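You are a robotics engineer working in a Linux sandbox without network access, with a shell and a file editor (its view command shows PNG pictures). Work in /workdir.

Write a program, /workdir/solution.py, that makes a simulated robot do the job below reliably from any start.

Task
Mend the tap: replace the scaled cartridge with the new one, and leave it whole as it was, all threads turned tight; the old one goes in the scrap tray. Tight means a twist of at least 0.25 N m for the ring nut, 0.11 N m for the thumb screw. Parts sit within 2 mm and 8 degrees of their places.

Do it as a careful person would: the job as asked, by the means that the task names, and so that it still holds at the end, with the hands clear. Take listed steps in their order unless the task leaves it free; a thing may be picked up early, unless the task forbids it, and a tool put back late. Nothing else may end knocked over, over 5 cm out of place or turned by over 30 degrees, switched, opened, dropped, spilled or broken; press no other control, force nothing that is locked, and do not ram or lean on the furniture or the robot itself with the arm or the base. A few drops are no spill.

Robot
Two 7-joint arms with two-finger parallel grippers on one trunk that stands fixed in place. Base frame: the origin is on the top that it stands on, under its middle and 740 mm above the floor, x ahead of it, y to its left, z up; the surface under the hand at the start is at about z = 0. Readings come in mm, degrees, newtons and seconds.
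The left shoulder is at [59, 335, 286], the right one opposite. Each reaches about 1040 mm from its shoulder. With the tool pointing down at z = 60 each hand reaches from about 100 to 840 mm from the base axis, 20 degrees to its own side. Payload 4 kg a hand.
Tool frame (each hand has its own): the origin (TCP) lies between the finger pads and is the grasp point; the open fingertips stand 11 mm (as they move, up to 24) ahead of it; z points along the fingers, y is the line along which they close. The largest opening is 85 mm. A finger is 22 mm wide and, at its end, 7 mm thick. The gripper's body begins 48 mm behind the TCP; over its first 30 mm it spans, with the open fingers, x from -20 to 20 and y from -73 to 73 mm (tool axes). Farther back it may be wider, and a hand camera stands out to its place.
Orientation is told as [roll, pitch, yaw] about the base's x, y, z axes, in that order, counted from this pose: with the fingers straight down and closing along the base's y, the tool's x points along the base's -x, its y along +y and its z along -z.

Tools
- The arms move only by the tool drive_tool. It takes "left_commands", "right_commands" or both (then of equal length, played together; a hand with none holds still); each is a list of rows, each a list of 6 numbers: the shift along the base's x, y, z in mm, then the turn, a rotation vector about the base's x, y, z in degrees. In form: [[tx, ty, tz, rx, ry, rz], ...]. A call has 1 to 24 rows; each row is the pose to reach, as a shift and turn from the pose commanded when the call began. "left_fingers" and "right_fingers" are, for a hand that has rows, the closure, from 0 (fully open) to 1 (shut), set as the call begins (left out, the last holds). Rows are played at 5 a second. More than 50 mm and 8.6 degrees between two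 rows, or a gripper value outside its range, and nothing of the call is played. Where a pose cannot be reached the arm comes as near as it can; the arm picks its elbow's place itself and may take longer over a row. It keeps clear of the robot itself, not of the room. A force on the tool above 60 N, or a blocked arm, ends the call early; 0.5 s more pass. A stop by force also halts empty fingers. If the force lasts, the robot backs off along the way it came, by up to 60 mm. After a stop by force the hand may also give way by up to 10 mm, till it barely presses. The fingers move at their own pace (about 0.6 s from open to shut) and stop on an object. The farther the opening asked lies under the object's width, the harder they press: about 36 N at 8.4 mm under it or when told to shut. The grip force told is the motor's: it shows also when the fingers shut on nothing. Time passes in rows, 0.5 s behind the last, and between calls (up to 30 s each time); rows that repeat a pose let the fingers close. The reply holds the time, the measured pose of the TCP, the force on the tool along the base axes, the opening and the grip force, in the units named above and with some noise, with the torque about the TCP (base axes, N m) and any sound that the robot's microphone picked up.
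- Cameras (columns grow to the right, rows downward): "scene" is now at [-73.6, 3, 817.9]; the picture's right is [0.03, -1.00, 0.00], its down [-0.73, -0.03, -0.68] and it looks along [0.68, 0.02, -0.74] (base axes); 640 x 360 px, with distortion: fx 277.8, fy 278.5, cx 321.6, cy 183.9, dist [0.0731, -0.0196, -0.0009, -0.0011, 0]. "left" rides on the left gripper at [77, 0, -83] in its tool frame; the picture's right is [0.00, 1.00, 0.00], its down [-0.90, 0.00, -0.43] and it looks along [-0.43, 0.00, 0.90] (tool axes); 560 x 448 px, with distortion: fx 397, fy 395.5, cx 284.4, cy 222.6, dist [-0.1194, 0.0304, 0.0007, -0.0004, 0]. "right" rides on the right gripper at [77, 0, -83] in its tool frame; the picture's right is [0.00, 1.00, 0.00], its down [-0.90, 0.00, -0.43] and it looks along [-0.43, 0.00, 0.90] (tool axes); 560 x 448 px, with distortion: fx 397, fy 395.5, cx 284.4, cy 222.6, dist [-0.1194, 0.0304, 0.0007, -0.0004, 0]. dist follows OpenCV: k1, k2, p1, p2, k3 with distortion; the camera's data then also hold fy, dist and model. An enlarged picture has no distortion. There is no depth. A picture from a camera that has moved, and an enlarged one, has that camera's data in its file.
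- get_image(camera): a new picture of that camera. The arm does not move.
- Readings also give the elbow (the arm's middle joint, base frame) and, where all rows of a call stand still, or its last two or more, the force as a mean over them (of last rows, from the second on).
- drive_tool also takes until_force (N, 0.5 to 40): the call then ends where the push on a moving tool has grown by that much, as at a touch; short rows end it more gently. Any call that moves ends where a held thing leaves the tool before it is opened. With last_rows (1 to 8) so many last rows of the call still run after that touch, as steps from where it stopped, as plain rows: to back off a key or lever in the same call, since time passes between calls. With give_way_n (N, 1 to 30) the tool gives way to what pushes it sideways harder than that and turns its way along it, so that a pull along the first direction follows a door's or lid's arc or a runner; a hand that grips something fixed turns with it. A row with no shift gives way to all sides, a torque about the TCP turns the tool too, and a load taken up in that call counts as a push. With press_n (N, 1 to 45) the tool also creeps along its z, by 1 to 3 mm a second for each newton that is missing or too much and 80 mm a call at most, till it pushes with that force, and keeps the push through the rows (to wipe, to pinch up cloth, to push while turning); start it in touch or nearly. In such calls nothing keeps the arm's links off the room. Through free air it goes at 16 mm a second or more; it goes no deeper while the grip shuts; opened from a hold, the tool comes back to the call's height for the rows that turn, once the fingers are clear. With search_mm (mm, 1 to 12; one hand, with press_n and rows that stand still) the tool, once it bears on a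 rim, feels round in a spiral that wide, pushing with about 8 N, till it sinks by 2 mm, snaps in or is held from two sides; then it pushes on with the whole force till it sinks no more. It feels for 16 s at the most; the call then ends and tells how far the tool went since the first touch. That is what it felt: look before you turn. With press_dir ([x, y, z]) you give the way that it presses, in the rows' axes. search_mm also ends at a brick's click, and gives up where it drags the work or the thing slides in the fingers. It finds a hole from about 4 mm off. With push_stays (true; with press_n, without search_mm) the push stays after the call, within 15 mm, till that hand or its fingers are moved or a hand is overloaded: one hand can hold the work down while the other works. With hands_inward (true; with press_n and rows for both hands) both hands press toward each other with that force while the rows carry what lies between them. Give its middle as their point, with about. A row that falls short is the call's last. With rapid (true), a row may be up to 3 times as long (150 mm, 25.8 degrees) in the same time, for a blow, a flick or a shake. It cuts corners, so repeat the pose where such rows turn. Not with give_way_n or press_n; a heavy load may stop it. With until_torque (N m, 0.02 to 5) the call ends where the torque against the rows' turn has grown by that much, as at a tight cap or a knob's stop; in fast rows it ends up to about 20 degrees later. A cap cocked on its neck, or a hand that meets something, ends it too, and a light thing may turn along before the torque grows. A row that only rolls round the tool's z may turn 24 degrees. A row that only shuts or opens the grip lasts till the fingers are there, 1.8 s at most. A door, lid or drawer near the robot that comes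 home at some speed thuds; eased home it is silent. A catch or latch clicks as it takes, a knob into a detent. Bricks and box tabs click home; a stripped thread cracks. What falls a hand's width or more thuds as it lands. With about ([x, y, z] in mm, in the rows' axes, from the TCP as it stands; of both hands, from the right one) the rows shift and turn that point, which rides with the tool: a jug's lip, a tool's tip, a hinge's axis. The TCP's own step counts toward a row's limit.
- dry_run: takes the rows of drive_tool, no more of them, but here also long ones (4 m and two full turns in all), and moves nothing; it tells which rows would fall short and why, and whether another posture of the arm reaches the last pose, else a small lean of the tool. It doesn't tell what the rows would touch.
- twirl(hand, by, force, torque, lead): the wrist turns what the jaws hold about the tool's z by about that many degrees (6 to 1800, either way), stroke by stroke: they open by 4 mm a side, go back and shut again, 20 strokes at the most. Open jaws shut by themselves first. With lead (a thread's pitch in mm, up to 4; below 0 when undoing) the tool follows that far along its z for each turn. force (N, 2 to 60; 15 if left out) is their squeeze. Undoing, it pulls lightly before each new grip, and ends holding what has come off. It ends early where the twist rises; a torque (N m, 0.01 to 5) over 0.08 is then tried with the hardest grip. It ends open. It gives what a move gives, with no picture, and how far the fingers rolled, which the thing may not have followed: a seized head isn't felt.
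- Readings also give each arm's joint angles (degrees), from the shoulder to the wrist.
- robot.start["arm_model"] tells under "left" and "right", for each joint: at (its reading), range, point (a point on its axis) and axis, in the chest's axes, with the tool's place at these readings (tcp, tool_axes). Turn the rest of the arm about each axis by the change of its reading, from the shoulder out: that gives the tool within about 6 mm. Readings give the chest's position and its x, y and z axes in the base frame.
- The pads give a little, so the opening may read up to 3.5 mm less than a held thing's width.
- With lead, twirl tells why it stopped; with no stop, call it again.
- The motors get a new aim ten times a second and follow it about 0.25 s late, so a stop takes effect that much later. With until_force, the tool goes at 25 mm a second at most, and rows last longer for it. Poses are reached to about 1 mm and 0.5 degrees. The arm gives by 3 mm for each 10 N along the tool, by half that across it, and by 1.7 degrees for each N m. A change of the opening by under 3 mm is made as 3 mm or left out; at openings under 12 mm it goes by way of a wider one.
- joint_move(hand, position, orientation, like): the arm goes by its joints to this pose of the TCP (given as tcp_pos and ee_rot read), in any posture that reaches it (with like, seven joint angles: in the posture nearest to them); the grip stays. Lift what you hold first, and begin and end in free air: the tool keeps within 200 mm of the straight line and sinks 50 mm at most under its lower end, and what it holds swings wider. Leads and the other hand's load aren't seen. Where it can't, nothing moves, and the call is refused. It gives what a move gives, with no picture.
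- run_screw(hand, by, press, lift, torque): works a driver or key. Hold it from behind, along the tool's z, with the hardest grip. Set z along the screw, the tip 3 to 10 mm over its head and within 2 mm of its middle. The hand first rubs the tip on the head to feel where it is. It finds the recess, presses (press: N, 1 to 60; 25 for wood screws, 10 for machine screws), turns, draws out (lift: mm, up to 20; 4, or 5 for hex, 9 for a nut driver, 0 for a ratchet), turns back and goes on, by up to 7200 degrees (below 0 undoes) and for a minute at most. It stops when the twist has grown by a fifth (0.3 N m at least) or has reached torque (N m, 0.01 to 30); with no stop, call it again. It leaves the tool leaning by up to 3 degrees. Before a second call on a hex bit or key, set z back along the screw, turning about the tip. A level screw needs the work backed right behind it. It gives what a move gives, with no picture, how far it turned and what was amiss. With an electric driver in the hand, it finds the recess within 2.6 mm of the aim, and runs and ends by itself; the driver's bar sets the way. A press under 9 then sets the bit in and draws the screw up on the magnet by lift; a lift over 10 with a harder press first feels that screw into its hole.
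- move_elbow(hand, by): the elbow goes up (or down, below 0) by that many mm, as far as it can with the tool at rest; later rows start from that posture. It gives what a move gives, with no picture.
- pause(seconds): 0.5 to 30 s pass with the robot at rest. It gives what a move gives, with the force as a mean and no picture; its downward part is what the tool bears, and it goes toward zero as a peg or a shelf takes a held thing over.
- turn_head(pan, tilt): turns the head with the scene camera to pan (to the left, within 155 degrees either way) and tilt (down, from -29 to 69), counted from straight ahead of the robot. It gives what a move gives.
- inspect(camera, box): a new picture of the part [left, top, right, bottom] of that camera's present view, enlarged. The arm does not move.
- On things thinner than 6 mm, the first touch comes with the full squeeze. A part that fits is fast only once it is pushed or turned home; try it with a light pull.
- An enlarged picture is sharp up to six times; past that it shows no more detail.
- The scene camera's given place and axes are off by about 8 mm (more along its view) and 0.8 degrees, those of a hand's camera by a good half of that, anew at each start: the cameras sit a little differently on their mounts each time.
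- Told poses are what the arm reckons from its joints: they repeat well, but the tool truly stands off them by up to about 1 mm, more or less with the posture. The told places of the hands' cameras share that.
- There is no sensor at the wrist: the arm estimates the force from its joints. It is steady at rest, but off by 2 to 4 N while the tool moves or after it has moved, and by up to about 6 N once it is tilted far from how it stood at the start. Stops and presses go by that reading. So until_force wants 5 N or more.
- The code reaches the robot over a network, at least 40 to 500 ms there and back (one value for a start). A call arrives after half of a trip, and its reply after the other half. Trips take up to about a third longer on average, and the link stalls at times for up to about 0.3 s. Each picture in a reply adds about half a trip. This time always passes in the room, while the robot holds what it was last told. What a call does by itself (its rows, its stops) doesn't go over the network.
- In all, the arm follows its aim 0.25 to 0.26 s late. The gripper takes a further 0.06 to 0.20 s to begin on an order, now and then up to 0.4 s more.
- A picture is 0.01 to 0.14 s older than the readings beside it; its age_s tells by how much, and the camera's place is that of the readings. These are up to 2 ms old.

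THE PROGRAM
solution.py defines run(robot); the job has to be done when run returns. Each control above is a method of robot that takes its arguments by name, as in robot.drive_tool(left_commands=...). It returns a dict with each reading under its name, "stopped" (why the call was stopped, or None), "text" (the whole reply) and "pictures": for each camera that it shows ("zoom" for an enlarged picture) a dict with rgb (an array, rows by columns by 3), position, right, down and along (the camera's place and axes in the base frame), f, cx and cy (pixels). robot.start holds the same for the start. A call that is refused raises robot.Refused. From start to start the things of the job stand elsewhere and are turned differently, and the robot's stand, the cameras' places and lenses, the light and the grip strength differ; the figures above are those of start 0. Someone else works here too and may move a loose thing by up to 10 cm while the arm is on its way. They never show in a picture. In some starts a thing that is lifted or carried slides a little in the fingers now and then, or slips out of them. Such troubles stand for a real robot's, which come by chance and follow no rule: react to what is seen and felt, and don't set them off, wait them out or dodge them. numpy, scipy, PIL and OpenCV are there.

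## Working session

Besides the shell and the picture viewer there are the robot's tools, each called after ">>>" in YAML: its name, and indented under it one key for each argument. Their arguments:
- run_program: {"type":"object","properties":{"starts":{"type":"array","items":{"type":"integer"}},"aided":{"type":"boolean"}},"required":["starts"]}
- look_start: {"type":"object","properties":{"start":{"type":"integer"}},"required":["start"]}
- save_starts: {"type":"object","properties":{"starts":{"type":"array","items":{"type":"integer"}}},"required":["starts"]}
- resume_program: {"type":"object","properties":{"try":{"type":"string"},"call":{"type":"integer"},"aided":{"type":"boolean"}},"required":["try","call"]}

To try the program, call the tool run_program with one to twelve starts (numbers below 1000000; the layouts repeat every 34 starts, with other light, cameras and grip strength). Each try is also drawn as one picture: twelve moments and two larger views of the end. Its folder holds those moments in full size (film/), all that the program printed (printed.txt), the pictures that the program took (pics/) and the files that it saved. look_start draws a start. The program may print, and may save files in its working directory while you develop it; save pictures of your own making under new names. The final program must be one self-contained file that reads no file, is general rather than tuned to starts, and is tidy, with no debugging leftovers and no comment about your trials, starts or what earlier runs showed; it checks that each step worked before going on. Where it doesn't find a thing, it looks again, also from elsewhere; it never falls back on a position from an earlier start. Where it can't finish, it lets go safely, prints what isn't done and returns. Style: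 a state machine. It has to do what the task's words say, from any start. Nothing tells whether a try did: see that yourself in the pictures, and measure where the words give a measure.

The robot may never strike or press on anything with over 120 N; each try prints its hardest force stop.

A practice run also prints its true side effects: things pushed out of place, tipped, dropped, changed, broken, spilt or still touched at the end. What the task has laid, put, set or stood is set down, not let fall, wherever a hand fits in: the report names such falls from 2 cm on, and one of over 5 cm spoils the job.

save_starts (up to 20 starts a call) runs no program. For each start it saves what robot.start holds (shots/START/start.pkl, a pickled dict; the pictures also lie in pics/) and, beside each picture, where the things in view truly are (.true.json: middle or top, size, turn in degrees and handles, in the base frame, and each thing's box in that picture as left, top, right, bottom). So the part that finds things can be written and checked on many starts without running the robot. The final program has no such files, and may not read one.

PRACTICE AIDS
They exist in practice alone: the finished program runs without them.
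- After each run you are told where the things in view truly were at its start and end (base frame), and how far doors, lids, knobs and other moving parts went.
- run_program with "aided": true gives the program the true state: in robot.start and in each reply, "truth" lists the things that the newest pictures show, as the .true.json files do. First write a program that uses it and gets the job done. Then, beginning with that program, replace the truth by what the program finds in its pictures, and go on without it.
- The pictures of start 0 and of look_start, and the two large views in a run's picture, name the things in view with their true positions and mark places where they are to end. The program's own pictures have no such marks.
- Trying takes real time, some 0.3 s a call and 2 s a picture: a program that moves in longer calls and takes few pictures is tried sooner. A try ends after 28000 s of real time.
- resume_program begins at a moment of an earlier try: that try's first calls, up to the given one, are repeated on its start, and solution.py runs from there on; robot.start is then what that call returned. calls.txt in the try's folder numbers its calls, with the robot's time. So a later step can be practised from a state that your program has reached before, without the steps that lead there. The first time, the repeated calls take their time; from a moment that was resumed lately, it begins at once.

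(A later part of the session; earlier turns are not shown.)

```bash
cd /workdir && ls && ls src runs && cat src/a_geometry.py src/b_vision.py
```

```text
aided.py
base.py
cal1.py
cal2.py
ds.py
e1.py
e10.py
e11.py
e12.py
e2.py
e3.py
e4.py
e5.py
e6.py
e7.py
e8.py
e9.py
g1.py
g2.py
lg.sh
lib0.py
mont.py
my
parts.py
pics
pt1.py
rect.py
runs
sc1.py
shots
solution.py
src
start0
tab.py
util.py
vis.py
runs:
002_start1
004_start30
005_start0
006_start0
007_start0
008_start0
009_start0
010_start0
011_start0
012_start0
013_start0
014_start0
015_start0
016_start2
017_start12
017_start2
017_start26
017_start3
018_start12
019_start26
020_start26
021_start3

src:
a_geometry.py
b_vision.py
c_things.py
d_arm.py
"""Mend the mixer tap: take it apart, scrap the scaled cartridge, fit the new one and put it together.

One arm does the work. The scene camera finds the tap, the hand's camera is calibrated on it, and
every part is measured by fitting a model of its edges to the pictures. Units: mm, degrees, newtons.
"""
from collections import Counter
from dataclasses import dataclass

import cv2
import numpy as np
from scipy.optimize import least_squares
from scipy.spatial.transform import Rotation

UP = np.array([0., 0., 1.])
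DOWN = np.diag([-1., 1., -1.])


class Stuck(Exception):
    """The job cannot go on."""


class Dropped(Exception):
    """The part has left the fingers."""


# ---------------------------------------------------------------- geometry

def turn(axes, angles):
    return Rotation.from_euler(axes, angles, degrees=True).as_matrix()


def wrap(angle, period=360.):
    return (angle + period / 2) % period - period / 2


def heading(vector):
    return np.degrees(np.arctan2(vector[1], vector[0]))


def unit(angle):
    return np.array([np.cos(np.radians(angle)), np.sin(np.radians(angle)), 0.])


def at(point, z):
    return np.array([point[0], point[1], z], float)


def apart(a, b):
    """Level distance between points."""
    return np.linalg.norm((np.asarray(a) - b)[..., :2], axis=-1)


def level_grid(centre, half, step):
    span = np.arange(-half, half + step / 2, step)
    return centre + np.stack(np.meshgrid(span, span, [0.], indexing='ij'), -1)[:, :, 0]


class Pose:
    """A frame; calling it takes points from the frame into its parent."""

    def __init__(self, origin, axes=np.eye(3)):
        self.origin, self.axes = np.array(origin, float), axes

    def __call__(self, points):
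        return np.asarray(points, float) @ self.axes.T + self.origin

    def __matmul__(self, other):
        return Pose(self(other.origin), self.axes @ other.axes)

    def local(self, points):
        return (points - self.origin) @ self.axes

    def inverse(self):
        return Pose(self.local(np.zeros(3)), self.axes.T)

    def shifted(self, shift):
        return Pose(self.origin + shift, self.axes)

    def spun(self, angle):
        return Pose(self.origin, self.axes @ turn('z', angle))

    def nudged(self, step, frame=np.eye(3), about=np.zeros(3)):
        """Shifted by step[:3] and turned by step[3:] in the frame's axes, about a point of its own."""
        spin = Rotation.from_rotvec(frame @ step[3:], degrees=True).as_matrix()
        pivot = self(about)
        return Pose(pivot + spin @ (self.origin - pivot) + frame @ step[:3], spin @ self.axes)

    @property
    def z(self):
        return self.origin[2]

    @property
    def yaw(self):
        return heading(self.axes[:, 0])

    @property
    def tilt(self):
        return np.degrees(np.arccos(np.clip(self.axes[2, 2], -1, 1)))


def tool(position, yaw, lean=0.):
    """A tool pose with a level closing line; a lean above 0 lifts the camera's side."""
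    return Pose(position, turn('yz', [lean, yaw]) @ DOWN)


def attitude(pose):
    """The yaw and lean of a tool pose."""
    yaw = heading(pose.axes[:, 1]) - 90
    return yaw, np.degrees(np.arctan2(-pose.axes[:, 2] @ unit(yaw), -pose.axes[2, 2]))


# ---------------------------------------------------------------- pictures

def sample(image, pixels):
    flat = pixels.reshape(-1, pixels.shape[-2], 2).astype(np.float32)
    return cv2.remap(image, flat, None, cv2.INTER_LINEAR).reshape(*pixels.shape[:-1], -1)


def chroma(rgb):
    """Log ratios of red to green and of green to blue."""
    level = np.log(rgb.astype(np.float32) + 8)
    return level[..., 0] - level[..., 1], level[..., 1] - level[..., 2]


def is_blue(rgb):
    red, yellow = chroma(rgb)
    return (red < -.2) & (yellow < -.12)


def is_red(rgb):
    red, yellow = chroma(rgb)
    return (red > .5) & (yellow < .35)


def is_gold(rgb):
    red, yellow = chroma(rgb)
    return (red > -.1) & (yellow > .5)


def is_brown(rgb):
    red, yellow = chroma(rgb)
    return (red > -.02) & (red < .5) & (yellow > .12)


def is_plain(rgb):
    red, yellow = chroma(rgb)
    return (np.abs(red) < .25) & (np.abs(yellow - .08) < .25)


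def blobs(mask, least):
    """The mask's connected patches of at least so many cells, largest first."""
    count, labels, stats, _ = cv2.connectedComponentsWithStats(mask.astype(np.uint8))
    order = 1 + np.argsort(-stats[1:count, cv2.CC_STAT_AREA])
    return [labels == k for k in order if stats[k, cv2.CC_STAT_AREA] >= least]


class View:
    """A picture with its camera; mount corrects a hand camera's place in the tool's axes."""

    def __init__(self, picture, tool_axes=np.eye(3), mount=np.zeros(6)):
        self.picture, self.tool_axes = picture, tool_axes
        self.rgb = np.ascontiguousarray(picture['rgb'])
        self.size = np.array(self.rgb.shape[1::-1])
        self.focal = np.array([picture['f'], picture.get('fy', picture['f'])])
        self.middle = np.array([picture['cx'], picture['cy']])
        self.dist = np.array(picture.get('dist', np.zeros(5)), float)
        self.slopes = {}
        self.remount(mount)

    def remount(self, mount):
        told = np.array([self.picture[name] for name in ('right', 'down', 'along')], float)
        self.position = np.array(self.picture['position']) + self.tool_axes @ mount[:3]
        self.axes = told @ Rotation.from_rotvec(self.tool_axes @ mount[3:], degrees=True).as_matrix().T

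    def project(self, points):
        local = (points - self.position) @ self.axes.T
        depth = np.maximum(local[..., 2], 1.)
        x, y = local[..., 0] / depth, local[..., 1] / depth
        k1, k2, p1, p2, _ = self.dist
        r = np.minimum(x * x + y * y, 2.5)
        bend = 1 + k1 * r + k2 * r * r
        bent = [x * bend + 2 * p1 * x * y + p2 * (r + 2 * x * x), y * bend + p1 * (r + 2 * y * y) + 2 * p2 * x * y]
        return np.stack(bent, -1) * self.focal + self.middle

    def inside(self, pixels):
        return np.all((pixels > 3) & (pixels < self.size - 4), -1)

    def scale(self, point):
        """Pixels for each mm at a point."""
        return self.focal[0] / max(30., (point - self.position) @ self.axes[2])

    def colours(self, points):
        return sample(self.rgb, self.project(points))

    def box(self, centre, half):
        """The part of the picture that shows so many mm round a point."""
        reach = np.minimum(half * self.scale(centre) * self.size / self.size[1], self.size / 2)
        middle = np.clip(self.project(centre), reach, self.size - reach)
        return [int(round(v)) for v in (*(middle - reach), *(middle + reach))]

    def contrast(self, pixels, normals, blur):
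        """The change of colour at the pixels, along the normals and across them."""
        blur = max(.75, round(blur * 4) / 4)
        if blur not in self.slopes:
            smooth = cv2.GaussianBlur(np.sqrt(self.rgb.astype(np.float32) * 255), (0, 0), blur)
            self.slopes[blur] = [cv2.Sobel(smooth, -1, *way, scale=blur / 3.2) for way in ((1, 0), (0, 1))]
        gx, gy = (sample(slope, pixels) for slope in self.slopes[blur])
        nx, ny = normals[..., :1], normals[..., 1:]
        return np.linalg.norm(gx * nx + gy * ny, axis=-1), np.linalg.norm(gy * nx - gx * ny, axis=-1)

    def hidden(self, points, screens):
        """Which points lie behind one of the screens (functions that tell if points are in a solid)."""
        way = self.position - points
        way = way / np.linalg.norm(way, axis=-1, keepdims=True)
        rays = points[..., None, :] + way[..., None, :] * np.geomspace(1, 260, 56)[:, None]
        return np.any([screen(rays).any(-1) for screen in screens], 0) | ~self.inside(self.project(points))


# ---------------------------------------------------------------- edge models

def circle(radius, z, x=0., y=0., gap=2.):
    """Edge points with their tangents."""
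    angle = np.linspace(0, 2 * np.pi, max(12, int(2 * np.pi * radius / gap)), endpoint=False)
    cos, sin, zero = np.cos(angle), np.sin(angle), np.zeros_like(angle)
    return np.stack([x + radius * cos, y + radius * sin, z + zero, -sin, cos, zero], 1)


def line(a, b, gap=2.5):
    a, way = np.array(a, float), np.subtract(b, a)
    count = max(2, int(round(np.linalg.norm(way) / gap)))
    points = a + way * (np.arange(count)[:, None] + .5) / count
    return np.hstack([points, np.tile(way / np.linalg.norm(way), (count, 1))])


def rectangle(x, y, z, gap, corner=0.):
    return np.vstack([line((corner - x, side * y, z), (x - corner, side * y, z), gap) for side in (-1, 1)] +
                     [line((side * x, corner - y, z), (side * x, y - corner, z), gap) for side in (-1, 1)])


def bar(x0, z0, x1, z1, y, gap=3.):
    """The top of a bar that reaches out along x."""
    return np.vstack([line((x0, side * y, z0), (x1, side * y, z1), gap) for side in (-1, 1)] +
                     [line((x1, -y, z1), (x1, y, z1), gap)])


class Shape:
    """Edges of a thing, with the cones (z0, z1, r0, r1) and boxes (x0, x1, y0, y1, z0, z1) that fill it.

    flanks are cylinders (z0, z1, r) whose outline counts as an edge too.
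    """

    def __init__(self, edges, cones=(), boxes=(), flanks=()):
        self.edges, self.cones, self.boxes, self.flanks = np.vstack(edges), cones, boxes, flanks

    def fills(self, points):
        radius, z = np.hypot(points[..., 0], points[..., 1]), points[..., 2]
        full = np.zeros(z.shape, bool)
        for z0, z1, r0, r1 in self.cones:
            full |= (z > z0 + .3) & (z < z1 - .3) & (radius < r0 + (r1 - r0) * (z - z0) / (z1 - z0) - .6)
        for box in self.boxes:
            full |= np.all((points > np.add(box[::2], .3)) & (points < np.subtract(box[1::2], .3)), -1)
        return full

    def screen(self, pose):
        return lambda points: self.fills(pose.local(points))

    def trace(self, view, pose, screens):
        """The edge points in sight, their pixels and the edges' normals there."""
        eye, edges = pose.local(view.position), [self.edges]
        for z0, z1, radius in self.flanks:
            if apart(eye, 0) > 1.5 * radius:
                side = np.degrees(np.arccos(radius / apart(eye, 0)))
                rims = [radius * unit(heading(eye) + sign * side) for sign in (-1, 1)]
                edges += [line(at(rim, z0), at(rim, z1)) for rim in rims]
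        edges = np.vstack(edges)
        edges = edges[~view.hidden(pose(edges[:, :3]), [self.screen(pose), *screens])]
        pixels = view.project(pose(edges[:, :3]))
        along = view.project(pose(edges[:, :3] + edges[:, 3:])) - pixels
        return edges[:, :3], pixels, along[:, ::-1] * [1, -1] / (np.linalg.norm(along, axis=1, keepdims=True) + 1e-9)


def search(view, shape, poses, half, step, screens=()):
    """The pose, shifted level within half, that puts the shape's edges best on the picture's; and its merit."""
    shifts = level_grid(np.zeros(3), half, step).reshape(-1, 1, 3)
    best, merit = poses[0], -1.
    for pose in poses:
        points, _, normals = shape.trace(view, pose, screens)
        if len(points) > len(shape.edges) / 5:
            blur = .4 * step * view.scale(pose.origin)
            along, across = view.contrast(view.project(pose(points) + shifts), normals, blur)
            merits = np.mean((along - across) / (along + across + 10), 1)
            if merits.max() > merit:
                best, merit = pose.shifted(shifts[merits.argmax(), 0]), merits.max()
    return best, merit


def pair_up(view, shape, pose, reach, screens=()):
    """For each edge point in sight: the picture's edge within reach of it, and how clear that is."""
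    points, pixels, normals = shape.trace(view, pose, screens)
    if not len(points):
        return points, pixels, normals, np.zeros(0)
    scale = view.scale(pose(points.mean(0)))
    span = np.linspace(-1, 1, 25)
    offsets = span * max(2., reach * scale)
    along, across = view.contrast(pixels[:, None] + normals[:, None] * offsets[:, None], normals[:, None], .2 * scale)
    clear = np.clip(along - 1.5 * across, 0, None) ** 2
    clear = clear / (clear + 12 ** 2)
    clear[:, 1:-1] *= (along[:, 1:-1] >= along[:, :-2]) & (along[:, 1:-1] > along[:, 2:])
    rows = np.arange(len(points))
    peak = 1 + np.argmax((clear * (1 - span ** 2 / 2))[:, 1:-1], 1)
    before, top, after = (along[rows, peak + k] for k in (-1, 0, 1))
    between = np.clip((before - after) / (2 * (before - 2 * top + after) - 1e-6), -.5, .5)
    shift = offsets[peak] + between * (offsets[1] - offsets[0])
    return points, pixels + normals * shift[:, None], normals, clear[rows, peak]


def misses(view, pose, pairs, soft):
    """Residuals of the paired edges; those far over soft (mm) count for little."""
    points, pixels, normals, clear = pairs
    if not len(points):
        return clear
    miss = np.sum((view.project(pose(points)) - pixels) * normals, 1) / view.scale(pose(points.mean(0)))
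    return np.sign(miss) * np.sqrt(clear * np.log1p((miss / soft) ** 2))


def refine(view, shape, start, slack, screens=(), frame=np.eye(3), about=np.zeros(3)):
    """The pose fitted to the picture, and the share of its edges that are seen.

    slack tells how far it is likely to lie off the start: three shifts and three turns in the frame's axes.
    """
    spread = np.diag(slack)[:, np.nonzero(slack)[0]]
    change, pose = np.zeros(spread.shape[1]), start
    for reach in (2.5, 1.5, 1., .6):
        pairs = pair_up(view, shape, pose, reach, screens)
        change = least_squares(
            lambda x: np.r_[misses(view, start.nudged(spread @ x, frame, about), pairs, reach / 3), x],
            change, max_nfev=12).x
        pose = start.nudged(spread @ change, frame, about)
    clear = pair_up(view, shape, pose, .6, screens)[3]
    return pose, clear.sum() / max(len(clear), len(shape.edges) / 3)


def adjust(sights, shape, pose):
    """The hand camera's mount and the shape's level pose that agree with all (view, pose in it) sights."""
    def placed(x):
        return pose.nudged(np.array([x[6], x[7], 0, 0, 0, x[8]]))

    def residuals(x, pairs, soft):
        for view, _ in sights:
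            view.remount(x[:6])
        fits = [misses(view, placed(x), pair, soft) for (view, _), pair in zip(sights, pairs)]
        return np.hstack([*fits, x[:6] / [2, 2, 2, .2, .2, .2]])

    pairs = [pair_up(view, shape, seen, .8) for view, seen in sights]
    change = np.zeros(9)
    for soft in (5., 1., .4):
        change = least_squares(residuals, change, args=(pairs, soft), max_nfev=20).x
    return change[:6], placed(change)
```

```bash
cd /workdir && cat src/c_things.py src/d_arm.py
```

```text
# ---------------------------------------------------------------- the things

SCREW_TOP, BLOCK_TOP, BORE_MOUTH, TRAY_FLOOR, TRAY_RIM = 181., 36., 130., 4., 30.

# The tap's frame lies on the bench under its axis, with x along the spout.
BODY = dict(cones=[(BLOCK_TOP, 146, 27, 27), (146, 165, 9, 9)], boxes=[(0, 114, -14, 14, 68, 95)])
MARKS = [rectangle(55, 85, BLOCK_TOP, 5, 8), circle(7.9, SCREW_TOP, gap=1.2),
         *[circle(3.3, 37.3, x, y, 1.5) for x in (-42, 42) for y in (-72, 72)],
         *[circle(2.7, BLOCK_TOP, 12, y, 1.2) for y in (-58, 58)]]
TAP_MARKS = Shape(MARKS, BODY['cones'] + [(146, 167, 20, 20), (167, SCREW_TOP, 10, 10)],
                  BODY['boxes'] + [(0, 87, -11, 11, 155, 176)])
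TAP = Shape([*MARKS, bar(30, 85, 111.5, 93.6, 12.2), bar(22, 166, 84.4, 173.2, 8.4)], TAP_MARKS.cones,
            [(0, 112, -13, 13, 68, 84), (0, 85, -9, 9, 155, 165)])
OPEN_TAP = Shape(MARKS, BODY['cones'], BODY['boxes'] + [(-55, 55, -85, 85, 0, BLOCK_TOP)])
TRAY = Shape([rectangle(65, 50, TRAY_RIM, 4, 14), rectangle(62, 47, TRAY_RIM, 4, 14)])
STEM = Shape([rectangle(5, 5, 71, .8, .5), circle(2.6, 71, gap=.8)])
CARTRIDGE = Shape([circle(15, 3), circle(15, 38.7), circle(10.5, 52.7), rectangle(5, 5, 71, 1, .5), circle(2.6, 71, gap=1)],
                  [(3, 38.7, 15, 15), (38.7, 52.7, 10.5, 10.5)], [(-5, 5, -5, 5, 52, 71)],
                  [(3, 38, 15), (39, 52, 10.5)])


@dataclass(frozen=True)
class Part:
    """A part of the tap; its frame lies at the middle of its foot."""
    name: str
    shape: Shape
    colour: object  # tells the part's pixels
    width: float  # where it is gripped
    band: tuple  # heights between which the fingers bear
    height: float
    seat: float  # height of its foot on the tap
    period: float = 0.  # turn after which it looks the same; 0 for a round one

    @property
    def hold(self):
        return UP * np.mean(self.band)


HANDLE = Part('handle', Shape(
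    [circle(19, 0), circle(18.6, 18), circle(7.9, 32, gap=1.5), bar(20, 16.7, 84, 24.2, 7.6)],
    [(0, 18, 19, 19), (18, 32, 10, 10)], flanks=[(0, 17, 19), (19, 31, 10)]), is_plain, 38, (3, 18), 32, 149, 360)
DOME = Part('dome cover', Shape(
    [circle(25.5, 0), circle(25.5, 22), circle(14, 30, gap=1.5), circle(11.2, 30, gap=1.5)],
    [(0, 22, 25.5, 25.5), (22, 30, 25.5, 14)], flanks=[(0, 22, 25.5)]), is_plain, 51, (4, 22), 30, 116)
NUT = Part('ring nut', Shape(
    [circle(22, 0), circle(21.4, 19), circle(11.6, 19, gap=1.2)],
    [(0, 19, 22, 22)], flanks=[(0, 18, 22)]), is_gold, 44, (3.5, 19), 19, 119)
OLD = Part('scaled cartridge', CARTRIDGE, is_brown, 21, (41, 52.7), 71, 93, 180)
NEW = Part('new cartridge', CARTRIDGE, is_blue, 21, (41, 52.7), 71, 93, 180)


@dataclass(frozen=True)
class Thread:
    """Something that the fingers screw down."""
    name: str
    width: float
    grip_height: float  # of the TCP
    top: float  # when it is home
    feeler: float  # opening with which the fingertips meet its top
    turns: float
    tight: float  # N m


SCREW_THREAD = Thread('thumb screw', 20, 193.5, SCREW_TOP, 6, 4, .15)
NUT_THREAD = Thread('ring nut', 44, 143.5, 138, 28, 3, .35)


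# ---------------------------------------------------------------- the arm

UPPER_ARM, FOREARM, WRIST = 420., 314., 310.
CAMERA = np.array([77., 0., -83.])


def fingertip(opening):
    """How far the fingertips stand ahead of the TCP."""
    return np.interp(opening, [0, 25, 40, 55, 70, 85], [24.3, 24, 22.8, 20.1, 16.3, 11])


def hand_points(opening, width):
    """Points on the hand's outside, in the tool's frame, as it closes from an opening to a width."""
    inner, tip = opening / 2, fingertip(width)
    slices = [(tip, 11, inner, inner + 7), (tip - 18, 11, inner, inner + 9), (tip - 38, 14, inner, inner + 22),
              (-34, 19, inner, min(73, inner + 40)), (-50, 20, 0, 72), (-78, 20, 0, 73)]
    points = [(x, side * y, z) for z, depth, near, far in slices
              for x in (-depth, 0, depth) for y in np.linspace(near, far, 3) for side in (-1, 1)]
    points += [at(46 * unit(angle), z) for z in (-85, -125, -170, -220, -270, -320) for angle in range(0, 360, 30)]
    points += [(x, y, z) for x in (55, 80, 105) for y in (-45, 0, 45) for z in (-68, -110)]
    return np.array(points, float)


class Arm:
    """One arm with its fingers and camera; keeps track of the pose that was last commanded."""

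    def __init__(self, robot, side):
        self.robot, self.side, self.reply = robot, side, robot.start
        self.sign = 1 if side == 'left' else -1
        joints = robot.start['arm_model'][side]['point']
        self.shoulder = at(joints[0], joints[1][2]) + robot.start['chest position']
        self.aim = self.pose
        self.mount = np.zeros(6)

    def read(self, name):
        return np.array(self.reply[f'{self.side}_{name}'], float)

    @property
    def pose(self):
        return Pose(self.read('tcp_pos'), turn('xyz', self.read('ee_rot')) @ DOWN)

    @property
    def opening(self):
        return float(self.read('grip_width'))

    def grips(self, width):
        return abs(self.opening - width) < 3 and self.read('grasp_force') > 5

    def extension(self, pose):
        """The way from the shoulder to the wrist."""
        return pose(-WRIST * UP) - self.shoulder

    def easy_yaw(self, point):
        """The tool's yaw at a point that leaves the last joint in the middle of its range."""
        return heading(point - self.shoulder) - 180

    def twist(self, pose):
        return wrap(attitude(pose)[0] - heading(self.extension(pose)) + 180)

    def effort(self, pose):
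        """Small for an easy pose; over 20 for one that is at the arm's limits or beyond."""
        way = self.extension(pose)
        length = np.linalg.norm(way)
        corner = np.arccos(np.clip((FOREARM ** 2 + length ** 2 - UPPER_ARM ** 2) / (2 * FOREARM * length), -1, 1))
        slope = np.arcsin(way[2] / length) - corner
        forearm = np.cos(slope) * unit(heading(way)) + np.sin(slope) * UP
        bend = np.degrees(np.arccos(np.clip(forearm @ pose.axes[:, 2], -1, 1)))
        twist = abs(self.twist(pose))
        beyond = np.clip([length - 715, 265 - length, 200 - apart(way, 0), bend - 108, twist - 155], 0, None)
        return 4 * beyond.sum() + (twist / 80) ** 2 + abs(attitude(pose)[1]) / 10

    def drawn_in(self, pose):
        """The pose, shifted level toward the shoulder as far as the arm's length demands."""
        way = self.extension(pose)
        return pose.shifted(-unit(heading(way)) * max(0, apart(way, 0) - np.sqrt(718 ** 2 - way[2] ** 2)))

    def call(self, name, **arguments):
        self.reply = getattr(self.robot, name)(hand=self.side, **arguments)
        self.aim = self.pose
        return self.reply

    def drive(self, poses, opening=None, **options):
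        """Play the poses as rows; tells why the call was stopped, if it was."""
        turns = [Rotation.from_matrix(pose.axes @ self.aim.axes.T).as_rotvec(degrees=True) for pose in poses]
        options[f'{self.side}_commands'] = [[*map(float, pose.origin - self.aim.origin), *map(float, spin)]
                                            for pose, spin in zip(poses, turns)]
        if opening is not None:
            options[f'{self.side}_fingers'] = float(np.clip(1 - opening / 85, 0, 1))
        self.reply = self.robot.drive_tool(**options)
        stop = self.reply['stopped'] or ('out of reach' if 'out of reach' in self.reply['text'] else '')
        force = self.read('wrist_force')
        loaded = np.linalg.norm(force) > 6
        if stop or 'press_n' in options:
            self.aim = self.pose.shifted(-.3 * force[2] * UP * loaded)
        elif loaded:
            self.aim = poses[-1]
        else:
            # The commanded pose is never told, so unloaded readings keep the reckoning from drifting.
            lag = Rotation.from_matrix(self.pose.axes @ poses[-1].axes.T).as_rotvec(degrees=True)
            self.aim = poses[-1].nudged(.3 * np.r_[self.pose.origin - poses[-1].origin, lag])
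        if 'left the tool' in stop:
            raise Dropped
        return stop

    def move(self, goal, step=40., opening=None, **options):
        """Go straight to the goal, turning the way that keeps the last joint in range."""
        start = self.aim
        (yaw, lean), (last_yaw, last_lean) = attitude(start), attitude(goal)
        swing = wrap(last_yaw - yaw)
        if abs(swing) > 25:
            joint = -self.sign * self.read('joint angles')[6]
            twist = joint + wrap(self.twist(start) - joint)
            swing = self.twist(goal) - twist + wrap(heading(self.extension(goal)) - heading(self.extension(start)))
        way = goal.origin - start.origin
        count = int(max(np.linalg.norm(way) / step, np.hypot(swing, last_lean - lean) / 7.5)) + 1
        poses = [tool(start.origin + way * share, yaw + swing * share, lean + (last_lean - lean) * share)
                 for share in np.minimum(np.arange(1, count + 2) / count, 1)]
        wide = abs(swing) > 100
        for rows in np.array_split(poses, -(-len(poses) // (11 if wide else 24))):
            stop = self.drive(rows, opening, **options)
            opening = None
            if stop:
                return stop
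            if wide:
                self.raise_elbow()
        return ''

    def go(self, goal, step=40., opening=None):
        """A move through free air."""
        stop = self.move(goal, step, opening)
        if stop and np.linalg.norm(self.pose.origin - goal.origin) > 4:
            raise Stuck(f'the arm did not get through ({stop})')

    def raise_elbow(self):
        """Turning the tool swings the elbow aside; bring it back over the line from shoulder to wrist."""
        for _ in range(4):
            aside = (self.read('elbow') - self.shoulder) @ unit(heading(self.extension(self.pose)) + 90)
            if abs(aside) < 45:
                return
            try:
                self.call('move_elbow', by=200)
            except self.robot.Refused:
                return

    def grip(self, opening):
        self.drive([self.aim] * 4, opening)

    def roll(self, position, swing, opening):
        """Set the fingers, then turn the upright tool about its own axis."""
        yaw, count = attitude(self.aim)[0], int(abs(swing) / 23.5) + 1
        shares = [0] * 4 + list(np.arange(1, count + 1) / count)
        return self.drive([tool(position, yaw + swing * share) for share in shares], opening)

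    def lower(self, goal, over, step=2., force=6.):
        """Go down till something is touched, at most a little past the goal; tells how high over it that was."""
        height = np.inf
        for _ in range(4):
            stop = self.move(goal.shifted(-over * UP), step, until_force=force)
            height, before = self.pose.z - goal.z, height
            if not stop or height < 2 or before - height < 1.5:
                break
        return height

    def press(self, force, rows=6, **options):
        """Push straight down."""
        return self.drive([self.aim] * rows, press_n=force, press_dir=[0, 0, -1], **options)

    def look(self):
        return View(self.robot.get_image(camera=self.side)['pictures'][self.side], self.pose.axes, self.mount)

    def zoom(self, view, centre, half):
        reply = self.robot.inspect(camera=self.side, box=view.box(centre, half))
        return View(reply['pictures']['zoom'], self.pose.axes, self.mount)

    def screen(self):
        """Tells which points lie in the fingers."""
        pose, inner, tip = self.pose, self.opening / 2, fingertip(self.opening)

        def fills(points):
            x, y, z = np.moveaxis(pose.local(points), -1, 0)
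            back = np.clip(tip - 25 - z, 0, None)
            return (z < tip + 1) & (np.abs(x) < 12.5 + back / 4) & (np.abs(y) > inner - .3) & (np.abs(y) < inner + 13 + 2 * back)
        return fills
```

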